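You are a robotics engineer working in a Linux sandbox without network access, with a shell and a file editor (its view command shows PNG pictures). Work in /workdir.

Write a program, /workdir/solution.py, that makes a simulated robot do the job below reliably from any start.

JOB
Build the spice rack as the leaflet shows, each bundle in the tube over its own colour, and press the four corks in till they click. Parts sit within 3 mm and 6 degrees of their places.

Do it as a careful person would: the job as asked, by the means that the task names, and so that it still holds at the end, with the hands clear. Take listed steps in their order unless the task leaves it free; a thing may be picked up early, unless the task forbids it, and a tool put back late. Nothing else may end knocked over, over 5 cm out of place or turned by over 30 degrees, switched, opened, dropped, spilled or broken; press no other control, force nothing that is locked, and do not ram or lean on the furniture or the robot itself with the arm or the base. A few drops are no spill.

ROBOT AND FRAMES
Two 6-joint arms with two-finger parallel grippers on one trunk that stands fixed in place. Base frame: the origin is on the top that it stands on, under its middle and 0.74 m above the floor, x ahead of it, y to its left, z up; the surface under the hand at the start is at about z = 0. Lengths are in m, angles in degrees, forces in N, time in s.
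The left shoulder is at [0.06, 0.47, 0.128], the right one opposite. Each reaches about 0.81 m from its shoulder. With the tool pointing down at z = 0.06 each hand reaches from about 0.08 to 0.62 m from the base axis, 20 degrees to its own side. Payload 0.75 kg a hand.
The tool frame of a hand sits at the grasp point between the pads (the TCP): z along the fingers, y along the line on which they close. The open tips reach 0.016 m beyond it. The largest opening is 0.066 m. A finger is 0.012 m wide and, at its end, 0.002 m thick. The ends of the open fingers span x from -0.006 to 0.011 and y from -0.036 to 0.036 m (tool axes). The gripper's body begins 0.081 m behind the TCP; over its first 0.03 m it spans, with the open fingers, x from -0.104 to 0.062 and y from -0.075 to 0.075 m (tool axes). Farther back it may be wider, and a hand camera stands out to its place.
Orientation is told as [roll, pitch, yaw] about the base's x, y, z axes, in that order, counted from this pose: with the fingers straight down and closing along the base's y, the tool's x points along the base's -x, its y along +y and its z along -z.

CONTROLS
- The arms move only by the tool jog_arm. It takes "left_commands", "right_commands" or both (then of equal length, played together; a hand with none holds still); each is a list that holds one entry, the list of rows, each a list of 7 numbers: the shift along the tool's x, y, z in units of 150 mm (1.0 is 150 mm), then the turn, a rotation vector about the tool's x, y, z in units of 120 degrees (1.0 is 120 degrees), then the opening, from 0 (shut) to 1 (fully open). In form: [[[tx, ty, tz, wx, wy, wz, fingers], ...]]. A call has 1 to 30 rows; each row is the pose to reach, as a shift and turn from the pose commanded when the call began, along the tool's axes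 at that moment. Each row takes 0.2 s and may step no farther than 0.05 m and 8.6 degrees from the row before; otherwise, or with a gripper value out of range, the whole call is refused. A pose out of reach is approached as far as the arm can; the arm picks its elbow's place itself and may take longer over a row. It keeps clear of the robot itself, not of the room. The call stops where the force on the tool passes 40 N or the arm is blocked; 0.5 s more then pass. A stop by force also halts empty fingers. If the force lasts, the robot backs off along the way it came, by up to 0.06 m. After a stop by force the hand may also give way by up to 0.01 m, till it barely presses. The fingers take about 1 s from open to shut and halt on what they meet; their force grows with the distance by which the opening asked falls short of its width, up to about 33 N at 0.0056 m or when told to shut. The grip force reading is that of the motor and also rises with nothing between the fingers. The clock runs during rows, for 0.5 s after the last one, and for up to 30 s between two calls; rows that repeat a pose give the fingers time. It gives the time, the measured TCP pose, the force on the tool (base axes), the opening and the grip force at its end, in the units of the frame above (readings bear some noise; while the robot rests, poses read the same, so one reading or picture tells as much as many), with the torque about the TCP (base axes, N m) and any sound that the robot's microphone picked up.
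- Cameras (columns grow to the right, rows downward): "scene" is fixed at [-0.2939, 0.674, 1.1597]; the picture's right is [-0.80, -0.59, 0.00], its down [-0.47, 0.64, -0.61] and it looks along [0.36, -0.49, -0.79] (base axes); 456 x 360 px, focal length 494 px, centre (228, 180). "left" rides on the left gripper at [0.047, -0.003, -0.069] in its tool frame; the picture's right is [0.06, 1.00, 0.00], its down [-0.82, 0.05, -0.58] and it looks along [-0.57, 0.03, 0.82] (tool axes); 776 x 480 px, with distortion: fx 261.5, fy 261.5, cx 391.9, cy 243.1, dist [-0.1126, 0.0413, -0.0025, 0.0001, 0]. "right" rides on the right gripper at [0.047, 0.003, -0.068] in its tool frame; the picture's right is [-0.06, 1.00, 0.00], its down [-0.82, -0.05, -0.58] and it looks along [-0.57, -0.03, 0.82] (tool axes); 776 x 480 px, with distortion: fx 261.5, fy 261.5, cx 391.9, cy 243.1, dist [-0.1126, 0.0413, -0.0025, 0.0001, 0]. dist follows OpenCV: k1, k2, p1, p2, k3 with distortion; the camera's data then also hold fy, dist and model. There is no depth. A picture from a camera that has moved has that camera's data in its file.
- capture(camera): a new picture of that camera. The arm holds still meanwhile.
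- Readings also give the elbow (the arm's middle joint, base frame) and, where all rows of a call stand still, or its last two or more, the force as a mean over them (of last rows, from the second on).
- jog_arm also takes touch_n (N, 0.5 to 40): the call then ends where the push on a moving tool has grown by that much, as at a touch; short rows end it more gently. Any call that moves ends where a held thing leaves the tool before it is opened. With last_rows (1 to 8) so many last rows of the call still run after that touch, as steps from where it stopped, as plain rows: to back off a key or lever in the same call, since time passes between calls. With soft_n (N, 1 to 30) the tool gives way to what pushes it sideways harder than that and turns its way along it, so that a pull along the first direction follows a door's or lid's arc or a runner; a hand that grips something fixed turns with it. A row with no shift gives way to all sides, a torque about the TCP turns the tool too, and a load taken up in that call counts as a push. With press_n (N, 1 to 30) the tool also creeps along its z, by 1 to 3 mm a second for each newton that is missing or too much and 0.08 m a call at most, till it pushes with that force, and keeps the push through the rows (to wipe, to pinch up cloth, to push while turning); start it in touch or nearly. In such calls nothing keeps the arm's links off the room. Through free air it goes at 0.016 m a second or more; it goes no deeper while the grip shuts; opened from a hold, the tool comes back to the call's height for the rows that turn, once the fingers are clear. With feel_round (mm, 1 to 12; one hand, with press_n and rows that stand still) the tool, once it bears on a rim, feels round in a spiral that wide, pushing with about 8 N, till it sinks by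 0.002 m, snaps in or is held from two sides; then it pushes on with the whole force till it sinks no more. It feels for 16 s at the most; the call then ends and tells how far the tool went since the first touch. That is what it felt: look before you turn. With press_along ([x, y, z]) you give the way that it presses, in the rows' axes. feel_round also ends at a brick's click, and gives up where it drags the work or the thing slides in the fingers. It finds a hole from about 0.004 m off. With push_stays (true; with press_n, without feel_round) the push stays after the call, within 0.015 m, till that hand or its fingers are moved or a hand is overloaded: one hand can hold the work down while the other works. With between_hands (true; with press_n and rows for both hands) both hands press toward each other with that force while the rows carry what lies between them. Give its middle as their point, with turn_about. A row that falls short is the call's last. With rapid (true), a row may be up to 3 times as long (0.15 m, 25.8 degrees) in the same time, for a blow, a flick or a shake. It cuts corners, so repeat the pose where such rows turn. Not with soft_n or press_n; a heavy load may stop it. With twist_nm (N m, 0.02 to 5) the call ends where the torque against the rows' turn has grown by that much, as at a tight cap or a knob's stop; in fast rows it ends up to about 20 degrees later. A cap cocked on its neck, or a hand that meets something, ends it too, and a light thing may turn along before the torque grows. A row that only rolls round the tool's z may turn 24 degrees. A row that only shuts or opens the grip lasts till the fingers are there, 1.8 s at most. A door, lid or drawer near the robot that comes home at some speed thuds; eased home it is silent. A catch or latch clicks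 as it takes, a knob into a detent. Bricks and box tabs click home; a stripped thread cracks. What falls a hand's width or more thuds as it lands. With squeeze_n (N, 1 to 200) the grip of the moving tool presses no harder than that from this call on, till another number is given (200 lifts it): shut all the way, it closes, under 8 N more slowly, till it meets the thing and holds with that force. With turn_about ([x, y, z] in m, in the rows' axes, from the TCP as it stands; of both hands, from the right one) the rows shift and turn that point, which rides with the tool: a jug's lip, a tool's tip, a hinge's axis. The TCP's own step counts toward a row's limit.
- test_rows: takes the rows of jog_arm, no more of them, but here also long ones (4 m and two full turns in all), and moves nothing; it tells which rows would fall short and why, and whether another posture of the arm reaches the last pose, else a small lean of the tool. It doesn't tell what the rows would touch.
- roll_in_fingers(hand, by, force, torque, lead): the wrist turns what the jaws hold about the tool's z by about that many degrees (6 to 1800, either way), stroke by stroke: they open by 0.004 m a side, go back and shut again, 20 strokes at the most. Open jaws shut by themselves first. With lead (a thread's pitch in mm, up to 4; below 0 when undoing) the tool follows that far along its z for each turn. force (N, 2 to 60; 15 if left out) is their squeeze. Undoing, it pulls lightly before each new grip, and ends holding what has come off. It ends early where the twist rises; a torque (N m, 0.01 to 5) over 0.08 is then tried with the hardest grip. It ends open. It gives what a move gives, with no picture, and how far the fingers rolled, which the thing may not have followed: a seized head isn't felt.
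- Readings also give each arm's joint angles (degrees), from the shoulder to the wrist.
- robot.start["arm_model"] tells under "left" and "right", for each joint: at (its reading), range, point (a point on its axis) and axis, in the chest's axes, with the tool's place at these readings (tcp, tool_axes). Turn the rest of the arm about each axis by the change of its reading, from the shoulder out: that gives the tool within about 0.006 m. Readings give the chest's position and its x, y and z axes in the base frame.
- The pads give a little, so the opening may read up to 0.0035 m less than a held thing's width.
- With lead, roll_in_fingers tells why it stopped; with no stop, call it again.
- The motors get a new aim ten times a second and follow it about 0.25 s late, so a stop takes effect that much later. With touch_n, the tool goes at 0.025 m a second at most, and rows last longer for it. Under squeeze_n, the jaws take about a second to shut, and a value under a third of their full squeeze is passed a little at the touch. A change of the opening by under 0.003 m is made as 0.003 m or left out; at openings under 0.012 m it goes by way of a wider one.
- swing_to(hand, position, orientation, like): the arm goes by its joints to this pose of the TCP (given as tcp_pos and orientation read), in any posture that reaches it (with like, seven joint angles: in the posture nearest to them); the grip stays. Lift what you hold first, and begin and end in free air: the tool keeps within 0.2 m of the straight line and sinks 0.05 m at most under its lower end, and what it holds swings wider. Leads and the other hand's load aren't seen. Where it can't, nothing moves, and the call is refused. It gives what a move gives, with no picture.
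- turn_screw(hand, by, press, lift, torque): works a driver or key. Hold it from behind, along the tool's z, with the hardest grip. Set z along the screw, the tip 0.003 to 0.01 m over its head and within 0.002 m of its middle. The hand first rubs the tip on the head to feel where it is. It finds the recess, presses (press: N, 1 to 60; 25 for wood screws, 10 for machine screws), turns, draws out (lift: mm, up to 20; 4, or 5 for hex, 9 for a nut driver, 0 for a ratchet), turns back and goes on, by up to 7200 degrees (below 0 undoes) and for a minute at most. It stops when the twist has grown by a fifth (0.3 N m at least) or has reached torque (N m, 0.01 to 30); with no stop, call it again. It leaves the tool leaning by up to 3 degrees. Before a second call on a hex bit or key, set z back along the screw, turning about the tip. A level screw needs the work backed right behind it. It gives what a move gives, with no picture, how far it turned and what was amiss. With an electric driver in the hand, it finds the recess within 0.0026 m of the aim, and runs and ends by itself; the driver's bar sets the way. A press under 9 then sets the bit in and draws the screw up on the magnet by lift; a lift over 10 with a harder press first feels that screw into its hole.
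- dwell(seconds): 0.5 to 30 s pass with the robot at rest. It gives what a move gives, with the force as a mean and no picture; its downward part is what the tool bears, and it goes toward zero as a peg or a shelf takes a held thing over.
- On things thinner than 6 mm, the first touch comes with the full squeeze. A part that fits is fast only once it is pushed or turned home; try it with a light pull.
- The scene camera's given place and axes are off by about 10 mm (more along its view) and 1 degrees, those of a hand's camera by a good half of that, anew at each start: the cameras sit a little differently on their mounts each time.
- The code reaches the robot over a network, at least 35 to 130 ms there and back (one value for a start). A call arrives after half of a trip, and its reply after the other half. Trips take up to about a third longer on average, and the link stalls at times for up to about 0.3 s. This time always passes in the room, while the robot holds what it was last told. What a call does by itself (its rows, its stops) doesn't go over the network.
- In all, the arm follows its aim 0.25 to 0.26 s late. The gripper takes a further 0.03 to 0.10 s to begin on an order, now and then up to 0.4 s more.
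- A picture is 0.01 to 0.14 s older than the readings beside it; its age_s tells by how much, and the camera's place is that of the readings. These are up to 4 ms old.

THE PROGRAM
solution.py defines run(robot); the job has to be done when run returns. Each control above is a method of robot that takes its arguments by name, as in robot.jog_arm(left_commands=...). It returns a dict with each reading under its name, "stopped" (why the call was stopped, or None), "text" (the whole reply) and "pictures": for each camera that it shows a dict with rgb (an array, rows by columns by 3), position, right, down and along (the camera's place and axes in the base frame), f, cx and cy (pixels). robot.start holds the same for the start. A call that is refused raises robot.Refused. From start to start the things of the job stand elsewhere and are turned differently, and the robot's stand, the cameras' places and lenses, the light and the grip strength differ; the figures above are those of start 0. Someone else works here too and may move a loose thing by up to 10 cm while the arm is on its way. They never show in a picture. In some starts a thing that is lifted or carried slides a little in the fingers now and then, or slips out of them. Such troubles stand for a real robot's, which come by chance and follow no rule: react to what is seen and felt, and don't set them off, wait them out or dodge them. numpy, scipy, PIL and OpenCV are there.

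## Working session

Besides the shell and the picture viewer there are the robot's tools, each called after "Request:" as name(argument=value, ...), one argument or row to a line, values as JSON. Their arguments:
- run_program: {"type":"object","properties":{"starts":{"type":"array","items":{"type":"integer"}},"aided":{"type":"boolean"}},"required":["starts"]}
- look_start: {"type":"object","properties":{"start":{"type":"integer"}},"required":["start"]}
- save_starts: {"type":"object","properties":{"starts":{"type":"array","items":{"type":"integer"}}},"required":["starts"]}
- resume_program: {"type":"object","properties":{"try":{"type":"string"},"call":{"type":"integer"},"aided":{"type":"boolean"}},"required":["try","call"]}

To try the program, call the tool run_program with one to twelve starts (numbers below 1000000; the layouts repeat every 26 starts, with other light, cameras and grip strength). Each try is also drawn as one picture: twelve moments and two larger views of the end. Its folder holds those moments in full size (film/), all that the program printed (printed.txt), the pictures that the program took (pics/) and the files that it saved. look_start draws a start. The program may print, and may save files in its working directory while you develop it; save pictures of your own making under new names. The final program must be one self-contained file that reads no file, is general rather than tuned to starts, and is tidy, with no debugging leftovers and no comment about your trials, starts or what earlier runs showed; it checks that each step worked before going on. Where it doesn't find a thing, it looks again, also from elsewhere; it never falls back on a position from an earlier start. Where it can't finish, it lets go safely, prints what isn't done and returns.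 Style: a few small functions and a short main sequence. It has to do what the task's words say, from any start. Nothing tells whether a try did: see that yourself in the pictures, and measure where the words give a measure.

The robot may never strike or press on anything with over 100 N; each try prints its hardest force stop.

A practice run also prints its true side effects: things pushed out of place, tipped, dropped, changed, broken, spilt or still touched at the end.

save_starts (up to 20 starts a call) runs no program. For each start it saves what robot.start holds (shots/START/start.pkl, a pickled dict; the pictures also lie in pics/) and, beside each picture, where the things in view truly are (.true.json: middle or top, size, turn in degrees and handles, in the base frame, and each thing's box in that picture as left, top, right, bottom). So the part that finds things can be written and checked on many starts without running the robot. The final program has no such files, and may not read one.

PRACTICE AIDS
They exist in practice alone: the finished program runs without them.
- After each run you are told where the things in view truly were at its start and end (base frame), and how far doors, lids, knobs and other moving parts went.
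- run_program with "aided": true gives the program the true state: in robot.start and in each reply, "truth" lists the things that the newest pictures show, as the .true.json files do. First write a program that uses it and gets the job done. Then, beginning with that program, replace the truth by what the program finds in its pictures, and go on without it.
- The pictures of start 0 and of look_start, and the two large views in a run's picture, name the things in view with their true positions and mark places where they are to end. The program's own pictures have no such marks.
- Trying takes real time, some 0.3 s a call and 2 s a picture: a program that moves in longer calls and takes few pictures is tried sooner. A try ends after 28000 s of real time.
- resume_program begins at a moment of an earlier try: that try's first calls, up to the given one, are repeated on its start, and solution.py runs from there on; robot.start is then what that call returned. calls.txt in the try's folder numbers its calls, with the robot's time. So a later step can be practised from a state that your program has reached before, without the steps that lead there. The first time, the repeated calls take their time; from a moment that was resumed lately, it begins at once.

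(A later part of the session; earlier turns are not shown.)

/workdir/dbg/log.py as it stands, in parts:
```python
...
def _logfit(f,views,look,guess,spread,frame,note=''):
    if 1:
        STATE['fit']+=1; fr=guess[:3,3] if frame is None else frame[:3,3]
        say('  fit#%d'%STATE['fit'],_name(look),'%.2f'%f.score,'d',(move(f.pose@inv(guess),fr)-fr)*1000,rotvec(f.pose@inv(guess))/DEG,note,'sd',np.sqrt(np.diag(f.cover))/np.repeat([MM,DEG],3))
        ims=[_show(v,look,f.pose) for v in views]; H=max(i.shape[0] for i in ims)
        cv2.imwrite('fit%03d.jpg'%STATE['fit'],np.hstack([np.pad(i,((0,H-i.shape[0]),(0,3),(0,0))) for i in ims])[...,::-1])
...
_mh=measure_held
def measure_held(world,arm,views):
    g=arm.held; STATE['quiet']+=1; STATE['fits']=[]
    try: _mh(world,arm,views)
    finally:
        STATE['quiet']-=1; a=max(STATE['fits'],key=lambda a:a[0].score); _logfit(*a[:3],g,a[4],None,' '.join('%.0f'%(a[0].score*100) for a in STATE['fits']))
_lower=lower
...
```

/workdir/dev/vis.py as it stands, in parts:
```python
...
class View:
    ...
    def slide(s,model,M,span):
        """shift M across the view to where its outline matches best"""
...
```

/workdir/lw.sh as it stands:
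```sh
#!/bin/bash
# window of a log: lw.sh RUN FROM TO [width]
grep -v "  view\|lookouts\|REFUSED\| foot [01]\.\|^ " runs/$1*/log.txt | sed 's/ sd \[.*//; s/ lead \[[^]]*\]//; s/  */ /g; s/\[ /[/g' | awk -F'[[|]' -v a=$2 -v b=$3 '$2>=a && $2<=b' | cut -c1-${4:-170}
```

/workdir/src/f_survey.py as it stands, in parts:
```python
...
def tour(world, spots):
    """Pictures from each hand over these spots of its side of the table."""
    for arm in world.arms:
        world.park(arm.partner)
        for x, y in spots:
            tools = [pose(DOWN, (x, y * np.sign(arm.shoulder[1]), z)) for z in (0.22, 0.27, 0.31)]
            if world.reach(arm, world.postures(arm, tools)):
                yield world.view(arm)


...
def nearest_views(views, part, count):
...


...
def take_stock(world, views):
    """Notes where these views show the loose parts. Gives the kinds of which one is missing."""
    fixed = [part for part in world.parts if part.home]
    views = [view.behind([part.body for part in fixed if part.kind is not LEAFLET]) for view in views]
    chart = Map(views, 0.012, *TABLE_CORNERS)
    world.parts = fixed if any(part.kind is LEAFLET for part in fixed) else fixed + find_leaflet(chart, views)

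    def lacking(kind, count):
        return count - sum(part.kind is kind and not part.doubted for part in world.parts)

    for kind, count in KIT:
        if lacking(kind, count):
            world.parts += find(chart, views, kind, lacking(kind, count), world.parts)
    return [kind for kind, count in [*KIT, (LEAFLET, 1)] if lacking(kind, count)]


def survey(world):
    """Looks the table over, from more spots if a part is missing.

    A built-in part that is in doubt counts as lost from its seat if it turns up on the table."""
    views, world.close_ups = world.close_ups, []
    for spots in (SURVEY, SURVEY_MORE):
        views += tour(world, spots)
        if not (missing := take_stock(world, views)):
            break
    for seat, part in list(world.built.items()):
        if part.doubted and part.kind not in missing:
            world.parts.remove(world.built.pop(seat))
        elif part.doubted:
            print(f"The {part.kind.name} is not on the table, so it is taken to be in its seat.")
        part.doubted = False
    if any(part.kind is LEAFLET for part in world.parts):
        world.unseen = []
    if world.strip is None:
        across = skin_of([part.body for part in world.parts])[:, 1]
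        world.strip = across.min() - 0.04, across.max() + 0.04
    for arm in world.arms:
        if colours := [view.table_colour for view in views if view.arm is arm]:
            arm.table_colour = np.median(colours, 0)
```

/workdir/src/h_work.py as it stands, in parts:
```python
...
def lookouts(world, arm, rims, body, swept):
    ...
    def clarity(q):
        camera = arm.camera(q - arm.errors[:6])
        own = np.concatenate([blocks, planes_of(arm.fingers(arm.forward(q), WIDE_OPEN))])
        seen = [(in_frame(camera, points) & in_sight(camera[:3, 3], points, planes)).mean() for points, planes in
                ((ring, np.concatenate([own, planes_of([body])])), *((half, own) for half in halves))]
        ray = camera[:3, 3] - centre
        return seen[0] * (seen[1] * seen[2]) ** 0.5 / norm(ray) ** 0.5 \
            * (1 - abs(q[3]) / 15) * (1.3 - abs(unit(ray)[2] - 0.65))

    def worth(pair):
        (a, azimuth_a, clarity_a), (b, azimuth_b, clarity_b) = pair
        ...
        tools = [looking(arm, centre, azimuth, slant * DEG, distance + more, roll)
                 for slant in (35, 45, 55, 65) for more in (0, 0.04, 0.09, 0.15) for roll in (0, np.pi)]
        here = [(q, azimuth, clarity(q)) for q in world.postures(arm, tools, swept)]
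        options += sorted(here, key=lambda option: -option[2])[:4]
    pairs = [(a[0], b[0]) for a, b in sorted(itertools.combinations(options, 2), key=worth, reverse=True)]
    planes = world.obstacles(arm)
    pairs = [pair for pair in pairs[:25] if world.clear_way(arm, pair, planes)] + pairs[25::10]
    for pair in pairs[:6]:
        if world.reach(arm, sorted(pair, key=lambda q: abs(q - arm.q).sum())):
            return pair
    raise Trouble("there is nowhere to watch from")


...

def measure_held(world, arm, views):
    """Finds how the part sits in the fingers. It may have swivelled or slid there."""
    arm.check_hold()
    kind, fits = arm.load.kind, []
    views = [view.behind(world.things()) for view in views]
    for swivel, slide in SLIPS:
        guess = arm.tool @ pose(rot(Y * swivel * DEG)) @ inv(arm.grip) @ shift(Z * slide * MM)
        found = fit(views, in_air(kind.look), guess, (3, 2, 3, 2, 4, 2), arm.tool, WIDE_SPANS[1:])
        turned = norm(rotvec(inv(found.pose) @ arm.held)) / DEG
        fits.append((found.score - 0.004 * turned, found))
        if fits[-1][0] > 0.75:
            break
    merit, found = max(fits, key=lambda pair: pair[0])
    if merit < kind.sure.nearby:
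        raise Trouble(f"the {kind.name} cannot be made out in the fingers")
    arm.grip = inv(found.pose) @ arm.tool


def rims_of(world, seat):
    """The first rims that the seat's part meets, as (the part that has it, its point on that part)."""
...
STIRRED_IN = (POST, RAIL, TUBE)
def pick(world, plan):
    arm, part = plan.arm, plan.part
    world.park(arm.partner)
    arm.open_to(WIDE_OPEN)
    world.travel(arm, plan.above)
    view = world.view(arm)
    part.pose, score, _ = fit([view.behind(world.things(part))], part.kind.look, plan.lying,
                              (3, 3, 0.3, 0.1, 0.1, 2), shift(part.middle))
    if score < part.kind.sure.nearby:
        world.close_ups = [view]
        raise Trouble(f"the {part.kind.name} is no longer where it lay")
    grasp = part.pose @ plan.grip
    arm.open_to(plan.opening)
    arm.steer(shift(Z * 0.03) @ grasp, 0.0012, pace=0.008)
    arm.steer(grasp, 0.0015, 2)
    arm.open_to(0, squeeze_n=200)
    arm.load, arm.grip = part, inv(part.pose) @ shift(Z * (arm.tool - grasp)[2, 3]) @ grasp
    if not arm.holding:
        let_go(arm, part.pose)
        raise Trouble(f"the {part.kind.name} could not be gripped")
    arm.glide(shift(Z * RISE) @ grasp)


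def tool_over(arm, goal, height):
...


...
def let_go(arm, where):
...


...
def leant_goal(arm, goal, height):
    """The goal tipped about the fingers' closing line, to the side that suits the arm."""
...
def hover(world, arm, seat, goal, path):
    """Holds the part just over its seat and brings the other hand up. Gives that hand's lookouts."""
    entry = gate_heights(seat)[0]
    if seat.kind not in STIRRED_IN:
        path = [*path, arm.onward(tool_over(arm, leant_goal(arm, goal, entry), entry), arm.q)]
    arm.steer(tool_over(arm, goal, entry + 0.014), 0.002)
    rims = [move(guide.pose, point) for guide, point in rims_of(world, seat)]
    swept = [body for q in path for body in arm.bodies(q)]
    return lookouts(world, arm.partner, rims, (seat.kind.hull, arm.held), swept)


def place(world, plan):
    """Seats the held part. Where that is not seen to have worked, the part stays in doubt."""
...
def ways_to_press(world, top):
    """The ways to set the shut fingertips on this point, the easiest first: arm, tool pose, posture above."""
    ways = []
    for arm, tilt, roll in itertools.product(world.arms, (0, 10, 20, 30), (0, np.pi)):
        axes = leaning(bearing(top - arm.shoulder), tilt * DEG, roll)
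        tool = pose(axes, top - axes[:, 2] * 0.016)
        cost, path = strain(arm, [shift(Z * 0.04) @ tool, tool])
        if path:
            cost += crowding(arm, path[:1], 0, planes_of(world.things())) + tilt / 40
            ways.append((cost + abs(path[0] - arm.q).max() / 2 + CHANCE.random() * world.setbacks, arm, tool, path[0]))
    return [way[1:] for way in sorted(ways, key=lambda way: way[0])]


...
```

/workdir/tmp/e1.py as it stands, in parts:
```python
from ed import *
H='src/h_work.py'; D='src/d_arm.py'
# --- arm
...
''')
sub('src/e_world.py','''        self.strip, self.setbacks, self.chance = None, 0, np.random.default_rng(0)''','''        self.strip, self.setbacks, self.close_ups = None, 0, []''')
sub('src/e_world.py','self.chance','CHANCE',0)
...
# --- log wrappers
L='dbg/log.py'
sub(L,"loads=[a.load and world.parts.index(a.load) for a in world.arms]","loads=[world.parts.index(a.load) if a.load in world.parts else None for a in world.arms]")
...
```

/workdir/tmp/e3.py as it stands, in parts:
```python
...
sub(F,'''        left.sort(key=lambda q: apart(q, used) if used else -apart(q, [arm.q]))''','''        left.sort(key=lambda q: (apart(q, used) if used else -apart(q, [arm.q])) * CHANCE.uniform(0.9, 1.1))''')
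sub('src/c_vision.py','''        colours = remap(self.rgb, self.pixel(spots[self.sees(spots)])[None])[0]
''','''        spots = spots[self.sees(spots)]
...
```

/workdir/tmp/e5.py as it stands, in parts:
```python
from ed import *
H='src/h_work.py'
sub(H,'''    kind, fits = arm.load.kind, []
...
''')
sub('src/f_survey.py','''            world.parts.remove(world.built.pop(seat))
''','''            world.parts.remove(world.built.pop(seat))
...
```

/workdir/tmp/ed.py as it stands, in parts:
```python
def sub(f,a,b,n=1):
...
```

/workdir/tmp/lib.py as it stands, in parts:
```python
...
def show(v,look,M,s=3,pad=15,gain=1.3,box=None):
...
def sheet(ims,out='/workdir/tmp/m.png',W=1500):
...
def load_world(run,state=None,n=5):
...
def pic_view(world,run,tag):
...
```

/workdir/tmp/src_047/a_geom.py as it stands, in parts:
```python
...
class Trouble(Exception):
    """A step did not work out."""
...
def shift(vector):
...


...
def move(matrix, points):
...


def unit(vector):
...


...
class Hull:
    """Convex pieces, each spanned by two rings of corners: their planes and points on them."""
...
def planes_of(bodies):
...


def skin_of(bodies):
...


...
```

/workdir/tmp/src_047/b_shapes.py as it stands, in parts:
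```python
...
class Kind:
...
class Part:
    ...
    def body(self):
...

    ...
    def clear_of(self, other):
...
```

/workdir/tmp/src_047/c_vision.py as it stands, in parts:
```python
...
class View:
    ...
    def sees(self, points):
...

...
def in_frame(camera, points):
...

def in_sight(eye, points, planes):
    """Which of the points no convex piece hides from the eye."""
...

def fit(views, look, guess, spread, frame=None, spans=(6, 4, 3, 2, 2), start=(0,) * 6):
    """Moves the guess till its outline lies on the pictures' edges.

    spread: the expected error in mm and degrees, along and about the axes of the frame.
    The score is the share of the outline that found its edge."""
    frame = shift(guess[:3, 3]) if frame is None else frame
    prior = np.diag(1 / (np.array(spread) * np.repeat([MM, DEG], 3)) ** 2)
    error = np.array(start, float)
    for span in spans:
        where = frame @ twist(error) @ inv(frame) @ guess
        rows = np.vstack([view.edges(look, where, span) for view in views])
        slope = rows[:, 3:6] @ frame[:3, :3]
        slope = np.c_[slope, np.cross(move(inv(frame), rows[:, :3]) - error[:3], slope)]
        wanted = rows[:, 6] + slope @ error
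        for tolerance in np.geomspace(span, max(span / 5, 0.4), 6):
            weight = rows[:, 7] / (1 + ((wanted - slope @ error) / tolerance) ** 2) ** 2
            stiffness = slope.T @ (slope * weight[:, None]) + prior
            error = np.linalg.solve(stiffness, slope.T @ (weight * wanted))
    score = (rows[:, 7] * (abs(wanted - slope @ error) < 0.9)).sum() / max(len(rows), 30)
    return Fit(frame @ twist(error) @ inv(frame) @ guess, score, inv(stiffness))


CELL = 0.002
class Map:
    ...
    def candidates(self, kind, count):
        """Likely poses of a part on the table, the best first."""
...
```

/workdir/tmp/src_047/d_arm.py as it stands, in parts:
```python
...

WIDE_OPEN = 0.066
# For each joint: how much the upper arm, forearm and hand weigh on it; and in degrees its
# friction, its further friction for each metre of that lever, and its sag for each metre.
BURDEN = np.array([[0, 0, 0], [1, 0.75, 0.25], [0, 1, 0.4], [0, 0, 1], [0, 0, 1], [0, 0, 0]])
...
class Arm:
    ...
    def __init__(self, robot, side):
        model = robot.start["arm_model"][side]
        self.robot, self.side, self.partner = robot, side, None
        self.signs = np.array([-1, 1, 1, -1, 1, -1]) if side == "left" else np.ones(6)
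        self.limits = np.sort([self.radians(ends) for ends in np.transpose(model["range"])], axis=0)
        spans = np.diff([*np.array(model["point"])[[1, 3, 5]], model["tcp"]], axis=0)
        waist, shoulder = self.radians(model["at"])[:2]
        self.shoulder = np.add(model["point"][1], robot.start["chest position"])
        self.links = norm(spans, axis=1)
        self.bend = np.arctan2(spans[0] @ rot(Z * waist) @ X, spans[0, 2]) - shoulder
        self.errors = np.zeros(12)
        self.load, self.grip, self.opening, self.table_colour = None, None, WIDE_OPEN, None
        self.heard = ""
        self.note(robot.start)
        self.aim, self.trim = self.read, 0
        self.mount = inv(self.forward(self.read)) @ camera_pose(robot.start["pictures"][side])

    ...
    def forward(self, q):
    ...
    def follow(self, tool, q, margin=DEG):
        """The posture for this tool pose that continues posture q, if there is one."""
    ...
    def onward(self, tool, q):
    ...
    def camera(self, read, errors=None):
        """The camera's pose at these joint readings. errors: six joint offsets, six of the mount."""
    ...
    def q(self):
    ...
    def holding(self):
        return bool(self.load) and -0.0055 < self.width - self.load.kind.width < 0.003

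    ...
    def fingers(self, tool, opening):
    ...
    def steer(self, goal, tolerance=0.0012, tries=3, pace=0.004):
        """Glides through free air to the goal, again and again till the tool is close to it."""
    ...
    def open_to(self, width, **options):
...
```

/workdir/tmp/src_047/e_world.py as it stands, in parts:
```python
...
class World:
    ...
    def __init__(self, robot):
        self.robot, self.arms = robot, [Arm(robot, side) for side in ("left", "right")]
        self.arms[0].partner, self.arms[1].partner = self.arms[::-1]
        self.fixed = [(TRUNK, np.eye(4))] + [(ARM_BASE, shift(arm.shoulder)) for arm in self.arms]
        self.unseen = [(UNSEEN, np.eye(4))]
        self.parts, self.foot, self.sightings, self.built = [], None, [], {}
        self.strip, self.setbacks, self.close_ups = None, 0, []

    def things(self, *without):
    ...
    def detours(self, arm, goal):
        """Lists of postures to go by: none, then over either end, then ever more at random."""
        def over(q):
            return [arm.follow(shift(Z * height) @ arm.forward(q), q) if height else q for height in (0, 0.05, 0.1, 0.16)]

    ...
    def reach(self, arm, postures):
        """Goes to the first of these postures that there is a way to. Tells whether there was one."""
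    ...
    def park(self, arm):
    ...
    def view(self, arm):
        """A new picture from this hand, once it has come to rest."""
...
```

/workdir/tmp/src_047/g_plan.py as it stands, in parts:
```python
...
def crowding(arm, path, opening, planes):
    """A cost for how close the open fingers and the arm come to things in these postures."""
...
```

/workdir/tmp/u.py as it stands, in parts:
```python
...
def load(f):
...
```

View /workdir/tmp/m1.png

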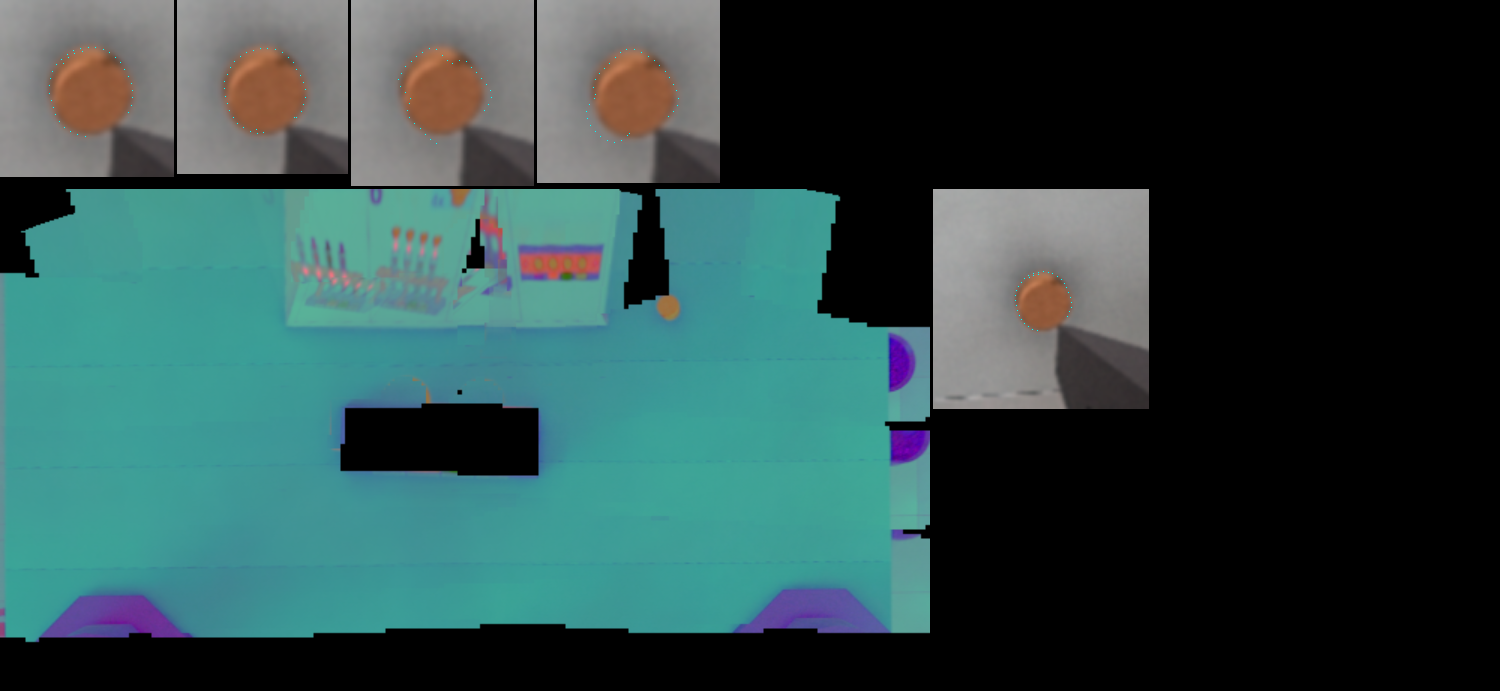

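View /workdir/tmp/m.png

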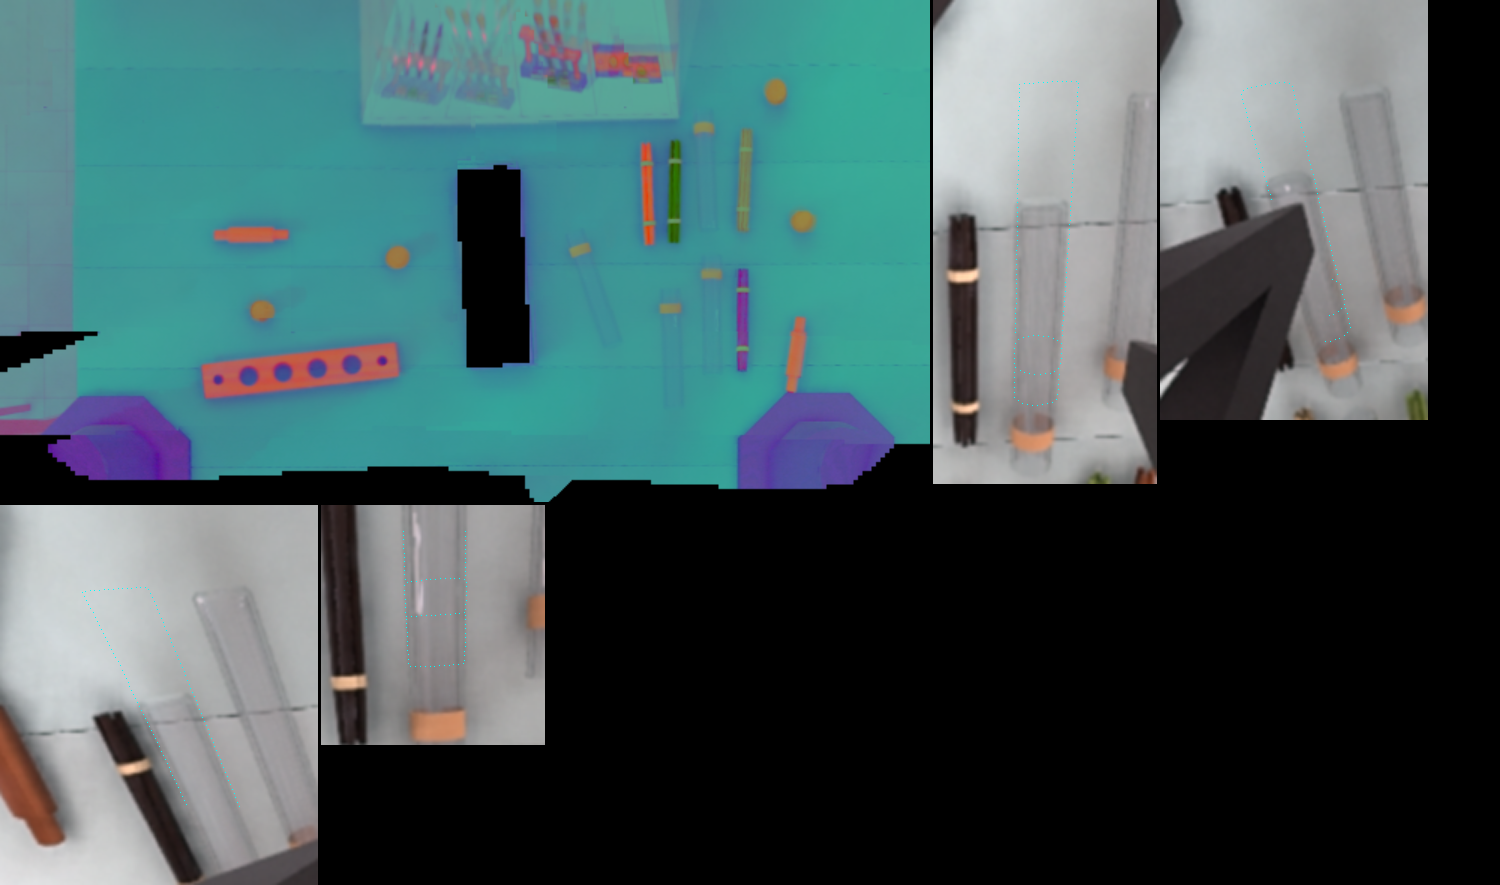

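```bash
cd /workdir; cat > tmp/q3.py <<'E'
exec(open('/workdir/tmp/lib.py').read())
run,a,b=sys.argv[1],int(sys.argv[2]),int(sys.argv[3]); kind=globals()[sys.argv[4]]
w=load_world(run,b)
for arm in w.arms: arm.table_colour=None
tags=sorted((f.split('/p')[-1][:-4] for f in glob.glob(f'/workdir/runs/{run}/p*_*.pkl')),key=lambda t:int(t.split('_')[0]))
tags=[t for t in tags if a<int(t.split('_')[0])<=b]; print(tags)
views=[]; w.unseen=[(UNSEEN,np.eye(4))]
for t in tags:
    for arm in w.arms: arm.width=.066
    v=pic_view(w,run,t); v.tag=t; views.append(v)
ims=[]
_find=find
def find(chart,views,k,count,known):
    if k is kind:
        for match,guess in chart.candidates(kind,(2*count+3)*len(kind.rests)):
            part=Part(kind,guess); near=nearest_views(views,part,2); f=fit(near,kind.look,guess,ON_TABLE,shift(part.middle)); part.pose=f.pose
            print('%.2f %.2f'%(match,f.score),part.middle*1000,[v.tag for v in near],[o.kind.name for o in known if not part.clear_of(o)])
            ims.extend(show(v,kind.look,f.pose,s=2) for v in near)
    return _find(chart,views,k,count,known)
for n in (11,22):
    w.parts=[w.foot]; print([k.name for k in take_stock(w,views[:n])])
sheet(ims[-10:])
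E
python tmp/q3.py 047_start32 104 169 TUBE
```

```text
['108_left', '111_left', '114_left', '117_left', '120_left', '123_left', '126_right', '129_right', '132_right', '135_right', '138_right', '141_left', '144_left', '147_left', '150_left', '153_left', '157_right', '160_right', '163_right', '166_right', '169_right']
0.46 0.64 [ 313.67 -172.11   13.02] ['126_right', '129_right'] []
0.37 0.68 [ 233.05 -277.03   13.04] ['138_right', '126_right'] []
0.34 0.65 [ 471.07 -322.06   12.97] ['132_right', '135_right'] []
0.31 0.52 [ 278.72 -330.37   12.99] ['138_right', '135_right'] []
[]
0.47 0.64 [ 313.67 -172.11   13.02] ['126_right', '129_right'] []
0.37 0.65 [ 471.07 -322.06   12.97] ['132_right', '135_right'] []
0.37 0.59 [ 234.82 -277.2    12.89] ['157_right', '138_right'] []
0.30 0.46 [ 386.67 -326.46   12.88] ['135_right', '163_right'] []
['tube']
```

```bash
cd /workdir; ./lw.sh 047_start26 525 580 200 | cut -c1-200; echo; ./lw.sh 047_start30 636 690 200 | cut -c1-200
```

```text
[525|1171] change 0.182
[525|1171] change 0.166
[525|1172] plan cinnamon bundle -23 right cost 6.4 open 32 from [436.3 -96.3 7.6] above [63. 16. 111. -61. 40. 98.] toolz [1.3 6.9 -7.1] toolx [1.3 6.9 7.1] grip [-9.1 0. 131.1]
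[532|1180] fit#90 cinnamon bundle 0.58 d [2.1 0.3 0.1] [-0. 0. -0.] 
[534|1182] glide r z47.1 err [0.4 0.6 -0.1] [-0. 0. 0.1] w31.9 
[535|1183] glide r z17.1 err [0.1 0.5 0.6] [-0. 0. -0.2] w32.2 
[538|1186] glide r z42.6 err [0.3 0.5 0.5] [0.2 -0.3 -0.1] w24.0 
[539|1187] glide r z73.1 err [-0.3 -0.3 -0.7] [0. -0.1 0. ] w24.0 
[539|1187] TROUBLE the cinnamon bundle could not be gripped
[539|1187] free_hands
[540|1188] follow_foot
[543|1192] survey
[573|1230] cork574,-317/1.0 cork285,-49/1.0 cork291,-423/1.0 cork303,252/1.0 cinn407,-167 veti418,-282
[573|1232] plan cinnamon bundle -23 right cost 4.3 open 32 from [407.4 -167.1 8. ] above [54. 5. 120. -34. 37. -114.] toolz [-0.7 8.6 -5. ] toolx [0.4 -5. -8.7] grip [-9.9 -0. 127.7]
[577|1242] fit#91 cinnamon bundle 0.79 d [2.4 -0.2 0.1] [0. 0. -0.4] 
[579|1244] glide r z48.4 err [0.3 -0.2 0.3] [0. -0.2 0.2] w31.9 
[580|1245] glide r z18.4 err [-0.2 0.5 -0.5] [0. -0.1 -0.1] w31.9 

[636|1418] change 0.174
[636|1418] change 0.209
[636|1419] plan cinnamon bundle -23 right cost 4.0 open 32 from [404. -233.6 7.7] above [45. 3. 118. -13. 49. -129.] toolz [-5.8 7.7 -2.6] toolx [1.6 -2.1 -9.7] grip [-10.5 0. 124.8]
[643|1427] fit#83 cinnamon bundle 0.40 d [0. -1.1 0. ] [-0. -0. -0.9] 
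[645|1429] glide r z48.5 err [-1. 0.7 -0.1] [0.1 0. 0.3] w32.1 
[646|1430] glide r z48.5 err [-0.3 -0.7 -0.5] [-0.3 0.1 -0. ] w32.1 
[647|1431] glide r z18.5 err [0.3 -0. 0.1] [-0. 0.3 0.1] w32.1 
[650|1434] glide r z50.8 err [0.2 -0.3 0. ] [0.1 -0.4 -0.2] w24.0 
[651|1435] glide r z80.8 err [0.6 -0.5 -0. ] [-0.2 -0.2 -0.2] w24.0 
[651|1435] TROUBLE the cinnamon bundle could not be gripped
[651|1435] free_hands
[652|1437] follow_foot
[655|1442] survey
```

```bash
cd /workdir/tmp; cat > e50.py <<'E'
from ed import *
# elbow
sub('src/d_arm.py','''        self.errors = np.zeros(12)
        self.load,''','''        self.limits[0, 2] = self.bend + LEAST_BEND
        self.errors = np.zeros(12)
        self.load,''')
sub('src/d_arm.py','''WIDE_OPEN = 0.066
''','''WIDE_OPEN = 0.066
LEAST_BEND = 10 * DEG  # a straighter elbow may flip over
''')
# holding
sub('src/d_arm.py','''        return bool(self.load) and -0.0055 < self.width - self.load.kind.width < 0.003''','''        return bool(self.load) and self.width > 0.4 * self.load.kind.width''')
sub('src/h_work.py','''    if not arm.holding:
        let_go(arm, part.pose)''','''    if not -0.0055 < arm.width - part.kind.width < 0.003:
        let_go(arm, part.pose)''')
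# tour with open fingers
sub('src/f_survey.py','''        world.park(arm.partner)
        for x, y in spots:''','''        world.park(arm.partner)
        arm.open_to(WIDE_OPEN)
        for x, y in spots:''')
sub('src/f_survey.py','''    for kind, count in KIT:
        if lacking''','''    # Tubes get a second look: one that lies in line with another may at first be seen the wrong way round.
    for kind, count in [*KIT, (TUBE, 4)]:
        if lacking''')
# lenient measure
sub('src/h_work.py','''    """Finds how the part sits in the fingers. It may have swivelled or slid there."""''','''    """Finds how the part sits in the fingers, where it may have swivelled or slid. Tells whether it showed."""''')
sub('src/h_work.py','''    if merit < kind.sure.nearby:
        raise Trouble(f"the {kind.name} cannot be made out in the fingers")
    arm.grip = inv(found.pose) @ arm.tool
''','''    if merit > kind.sure.nearby:
        arm.grip = inv(found.pose) @ arm.tool
    return merit > kind.sure.nearby
''')
sub('src/h_work.py','''        measure_held(world, arm, views)
        goal =''','''        if not measure_held(world, arm, views):
            raise Trouble(f"the {seat.kind.name} cannot be made out in the fingers")
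        goal =''')
sub('dbg/log.py','''    try: _mh(world,arm,views)
''','''    try: return _mh(world,arm,views)
''')
sub('dbg/log.py','''        STATE['quiet']-=1; a=max(STATE['fits'],key=lambda a:a[0].score); _logfit(''','''        STATE['quiet']-=1; a=max(STATE['fits'],key=lambda a:a[0].score,default=None)
        if a: _logfit(''')
# lookouts
sub('src/h_work.py','''        ray = camera[:3, 3] - centre
        return seen[0] * (seen[1] * seen[2]) ** 0.5 / norm(ray) ** 0.5 \\
            * (1 - abs(q[3]) / 15) * (1.3 - abs(unit(ray)[2] - 0.65))
''','''        ray = camera[:3, 3] - centre
        ease = (1 - abs(q[3]) / 15) * (1.3 - abs(unit(ray)[2] - 0.65))
        novelty = min([1] + [0.3 + norm(q - old) for old in world.tried_lookouts])
        return seen[0] * (seen[1] * seen[2] / norm(ray)) ** 0.5 * ease * novelty
''')
sub('src/h_work.py','''        if world.reach(arm, sorted(pair, key=lambda q: abs(q - arm.q).sum())):
            return pair''','''        if world.reach(arm, sorted(pair, key=lambda q: abs(q - arm.q).sum())):
            world.tried_lookouts += pair
            return pair''')
sub('src/h_work.py','''    part.doubted = False


def transfer''','''    part.doubted, world.tried_lookouts = False, []


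def transfer''')
sub('src/e_world.py','''        self.strip, self.setbacks, self.close_ups = None, 0, []''','''        self.strip, self.setbacks, self.close_ups, self.tried_lookouts = None, 0, [], []''')
sub('src/h_work.py','''    if seat.kind not in STIRRED_IN:
        path = [*path, arm.onward(tool_over(arm, leant_goal(arm, goal, entry), entry), arm.q)]
    arm.steer(tool_over(arm, goal, entry + 0.014), 0.002)
    rims = [move(guide.pose, point) for guide, point in rims_of(world, seat)]
''','''    rims = [move(guide.pose, point) for guide, point in rims_of(world, seat)]
    if seat.kind not in STIRRED_IN:
        rims.append(rims[0] - Z * 0.03)  # a tube shows best by its band
        path = [*path, arm.onward(tool_over(arm, leant_goal(arm, goal, entry), entry), arm.q)]
    arm.steer(tool_over(arm, goal, entry + 0.014), 0.002)
''')
# unused
sub('src/c_vision.py',', spans=(6, 4, 3, 2, 2), start=(0,) * 6):',', spans=(6, 4, 3, 2, 2)):')
sub('src/c_vision.py','    error = np.array(start, float)\n','    error = np.zeros(6)\n')
E
python e50.py; cd ..; grep -n "start=" src/*.py dbg/log.py; python build.py; awk 'length>115{print FILENAME":"FNR": "length}' src/*.py; python -m pyflakes solution.py 2>&1 | head
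```

```text
dbg/log.py:95:    def __init__(s,r): s.r=r; s.start=r.start; s.Refused=r.Refused
1627 lines
src/b_shapes.py:81: 117
src/c_vision.py:221: 117
src/e_world.py:30: 122
src/h_work.py:108: 116
src/h_work.py:189: 117
src/h_work.py:320: 119
python3.13: No module named pyflakes
```

```bash
cd /workdir; awk 'length>110{print FILENAME":"FNR": "$0}' src/*.py
```

```text
src/b_shapes.py:81: SITE = Kind("rack", [], Hull([box((-130, 130), (-23, 23), (0, 108)), box((-84, 84), (-15, 15), (0, 187))]), [], None)
src/c_vision.py:204:             rows, columns = np.nonzero((best == cv2.dilate(best, np.ones((11, 11)))) & (best > kind.sure.match))
src/c_vision.py:221:     return (1 / (1 + (((colours - paint.mean[:count]) / paint.spread[:count]) ** 2).sum(-1) ** 2)).astype(np.float32)
src/c_vision.py:227:         cv2.fillConvexPoly(mask, cv2.convexHull(((piece[:, :2] / CELL + size) * 8).astype(np.int32)), 1, shift=3)
src/d_arm.py:82:         return [q for q in both if (q > self.limits[0] + margin).all() and (q < self.limits[1] - margin).all()]
src/d_arm.py:226:         torques = [(move(self.forward(self.q + tiny), local) - point) @ force * 1e5 for tiny in np.eye(6) / 1e5]
src/e_world.py:30:             return [arm.follow(shift(Z * height) @ arm.forward(q), q) if height else q for height in (0, 0.05, 0.1, 0.16)]
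src/f_survey.py:50:     """The foot as this one picture shows it, if it does. Its holes repeat, so a fit near the guess goes first."""
src/f_survey.py:121:         scores = [[found.score for view, _, found in world.sightings if view.arm is arm] for arm in world.arms]
src/f_survey.py:129:     worth = {view: view.sees(skin_of([part.body])).mean() / norm(view.eye - part.middle) ** 2 for view in views}
src/g_plan.py:157:     pairs = [(part, seat) for seat in seats for part in world.parts if part.kind is seat.kind and not part.home]
src/h_work.py:9:     """Two postures, clear of the swept bodies, from which the arm sees the rims and the body. It goes to one."""
src/h_work.py:13:         seen = [(in_frame(camera, points) & in_sight(camera[:3, 3], points, planes)).mean() for points, planes in
src/h_work.py:73:     """Finds how the part sits in the fingers, where it may have swivelled or slid. Tells whether it showed."""
src/h_work.py:108:         seen = fit(clear, guide.kind.look, guide.pose, (2, 2, 1.5, sway, sway, 0.5), shift(move(guide.pose, point)))
src/h_work.py:189:     """One try, with a light but growing touch, at the rim this far over the goal. Tells whether the part went in."""
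src/h_work.py:320:             ways.append((cost + abs(path[0] - arm.q).max() / 2 + CHANCE.random() * world.setbacks, arm, tool, path[0]))
src/i_job.py:12:         spots = [(view, move(found.pose, (label + 3 * label.mean(0)) / 4)) for view, _, found in world.sightings]
```

```bash
cd /workdir/tmp; cat > e51.py <<'E'
from ed import *
sub('src/b_shapes.py','''SITE = Kind("rack", [], Hull([box((-130, 130), (-23, 23), (0, 108)), box((-84, 84), (-15, 15), (0, 187))]), [], None)''',
'''SITE = Kind("rack", [], Hull([box((-130, 130), (-23, 23), (0, 108)), box((-84, 84), (-15, 15), (0, 187))]),
            [], None)''')
sub('src/c_vision.py','''            rows, columns = np.nonzero((best == cv2.dilate(best, np.ones((11, 11)))) & (best > kind.sure.match))
''','''            peaks = best == cv2.dilate(best, np.ones((11, 11)))
            rows, columns = np.nonzero(peaks & (best > kind.sure.match))
''')
sub('src/c_vision.py','''    return (1 / (1 + (((colours - paint.mean[:count]) / paint.spread[:count]) ** 2).sum(-1) ** 2)).astype(np.float32)''',
'''    unlikeness = (((colours - paint.mean[:count]) / paint.spread[:count]) ** 2).sum(-1)
    return (1 / (1 + unlikeness ** 2)).astype(np.float32)''')
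sub('src/c_vision.py','''        cv2.fillConvexPoly(mask, cv2.convexHull(((piece[:, :2] / CELL + size) * 8).astype(np.int32)), 1, shift=3)''',
'''        corners = ((piece[:, :2] / CELL + size) * 8).astype(np.int32)
        cv2.fillConvexPoly(mask, cv2.convexHull(corners), 1, shift=3)''')
sub('src/d_arm.py','''        return [q for q in both if (q > self.limits[0] + margin).all() and (q < self.limits[1] - margin).all()]''',
'''        return [q for q in both if np.minimum(q - self.limits[0], self.limits[1] - q).min() > margin]''')
sub('src/d_arm.py','''        torques = [(move(self.forward(self.q + tiny), local) - point) @ force * 1e5 for tiny in np.eye(6) / 1e5]''',
'''        torques = [(move(self.forward(self.q + tiny), local) - point) @ force * 1e5
                   for tiny in np.eye(6) / 1e5]''')
sub('src/e_world.py','''            return [arm.follow(shift(Z * height) @ arm.forward(q), q) if height else q for height in (0, 0.05, 0.1, 0.16)]

        for a, b in sorted(itertools.product(range(4), repeat=2), key=sum):
            yield [over(arm.q)[a]] * (a > 0) + [over(goal)[b]] * (b > 0)''',
'''            return [arm.follow(shift(Z * height) @ arm.forward(q), q)] if height else []

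        for first, last in sorted(itertools.product((0, 0.05, 0.1, 0.16), repeat=2), key=sum):
            yield over(arm.q, first) + over(goal, last)''')
sub('src/e_world.py','def over(q):','def over(q, height):')
sub('src/f_survey.py','''    """The foot as this one picture shows it, if it does. Its holes repeat, so a fit near the guess goes first."""''',
'''    """The foot, if this picture shows it. Its holes repeat, so a fit near the guess goes first."""''')
sub('src/f_survey.py','''        scores = [[found.score for view, _, found in world.sightings if view.arm is arm] for arm in world.arms]''',
'''        scores = [[found.score for view, _, found in world.sightings if view.arm is arm]
                  for arm in world.arms]''')
sub('src/f_survey.py','''    worth = {view: view.sees(skin_of([part.body])).mean() / norm(view.eye - part.middle) ** 2 for view in views}''',
'''    skin = skin_of([part.body])
    worth = {view: view.sees(skin).mean() / norm(view.eye - part.middle) ** 2 for view in views}''')
sub('src/g_plan.py','''    pairs = [(part, seat) for seat in seats for part in world.parts if part.kind is seat.kind and not part.home]''',
'''    loose = [part for part in world.parts if not part.home]
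    pairs = [(part, seat) for seat in seats for part in loose if part.kind is seat.kind]''')
sub('src/h_work.py','''    """Two postures, clear of the swept bodies, from which the arm sees the rims and the body. It goes to one."""''',
'''    """Two postures, clear of the swept bodies, that show the rims and the body. The arm goes to one."""''')
sub('src/h_work.py','''        seen = [(in_frame(camera, points) & in_sight(camera[:3, 3], points, planes)).mean() for points, planes in
                ((ring, np.concatenate([own, planes_of([body])])), *((half, own) for half in halves))]''',
'''        targets = [(ring, np.concatenate([own, planes_of([body])])), *((half, own) for half in halves)]
        seen = [(in_frame(camera, points) & in_sight(camera[:3, 3], points, planes)).mean()
                for points, planes in targets]''')
sub('src/h_work.py','''    """Finds how the part sits in the fingers, where it may have swivelled or slid. Tells whether it showed."""''',
'''    """Finds how the part sits in the fingers, where it may swivel or slide. Tells whether it showed."""''')
sub('src/h_work.py','''        seen = fit(clear, guide.kind.look, guide.pose, (2, 2, 1.5, sway, sway, 0.5), shift(move(guide.pose, point)))''',
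'''        seen = fit(clear, guide.kind.look, guide.pose, (2, 2, 1.5, sway, sway, 0.5),
                   shift(move(guide.pose, point)))''')
sub('src/h_work.py','''    """One try, with a light but growing touch, at the rim this far over the goal. Tells whether the part went in."""''',
'''    """Feels, with a growing touch, for the rim this far over the goal. Tells whether the part went in."""''')
sub('src/h_work.py','''            cost += crowding(arm, path[:1], 0, planes_of(world.things())) + tilt / 40
            ways.append((cost + abs(path[0] - arm.q).max() / 2 + CHANCE.random() * world.setbacks, arm, tool, path[0]))''',
'''            cost += crowding(arm, path[:1], 0, planes_of(world.things())) + tilt / 40
            cost += abs(path[0] - arm.q).max() / 2 + CHANCE.random() * world.setbacks
            ways.append((cost, arm, tool, path[0]))''')
sub('src/i_job.py','''        spots = [(view, move(found.pose, (label + 3 * label.mean(0)) / 4)) for view, _, found in world.sightings]''',
'''        inner = (label + 3 * label.mean(0)) / 4
        spots = [(view, move(found.pose, inner)) for view, _, found in world.sightings]''')
E
python e51.py; cd ..; python build.py; awk 'length>110{print FILENAME":"FNR": "length}' src/*.py; python - <<'E'
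import ast,re
s=open('/workdir/solution.py').read(); t=ast.parse(s)
names=set()
for n in ast.walk(t):
    if isinstance(n,(ast.FunctionDef,ast.ClassDef)): names.add(n.name)
    if isinstance(n,ast.Name) and isinstance(n.ctx,ast.Store): names.add(n.id)
    if isinstance(n,ast.alias): names.add((n.asname or n.name).split('.')[0])
    if isinstance(n,ast.Attribute) and isinstance(n.ctx,ast.Store): names.add(n.attr)
print([n for n in names if len(re.findall(r'\b'+n+r'\b',s))<2])
for n in ast.walk(t):
    if isinstance(n,ast.FunctionDef):
        used={m.id for m in ast.walk(n) if isinstance(m,ast.Name) and isinstance(m.ctx,ast.Load)}
        st={m.id for m in ast.walk(n) if isinstance(m,ast.Name) and isinstance(m.ctx,ast.Store)}|{a.arg for a in n.args.args}
        if st-used-{'_','self'}: print(n.name,st-used)
E
python build.py log
```

```text
1639 lines
[]
1758 lines
```

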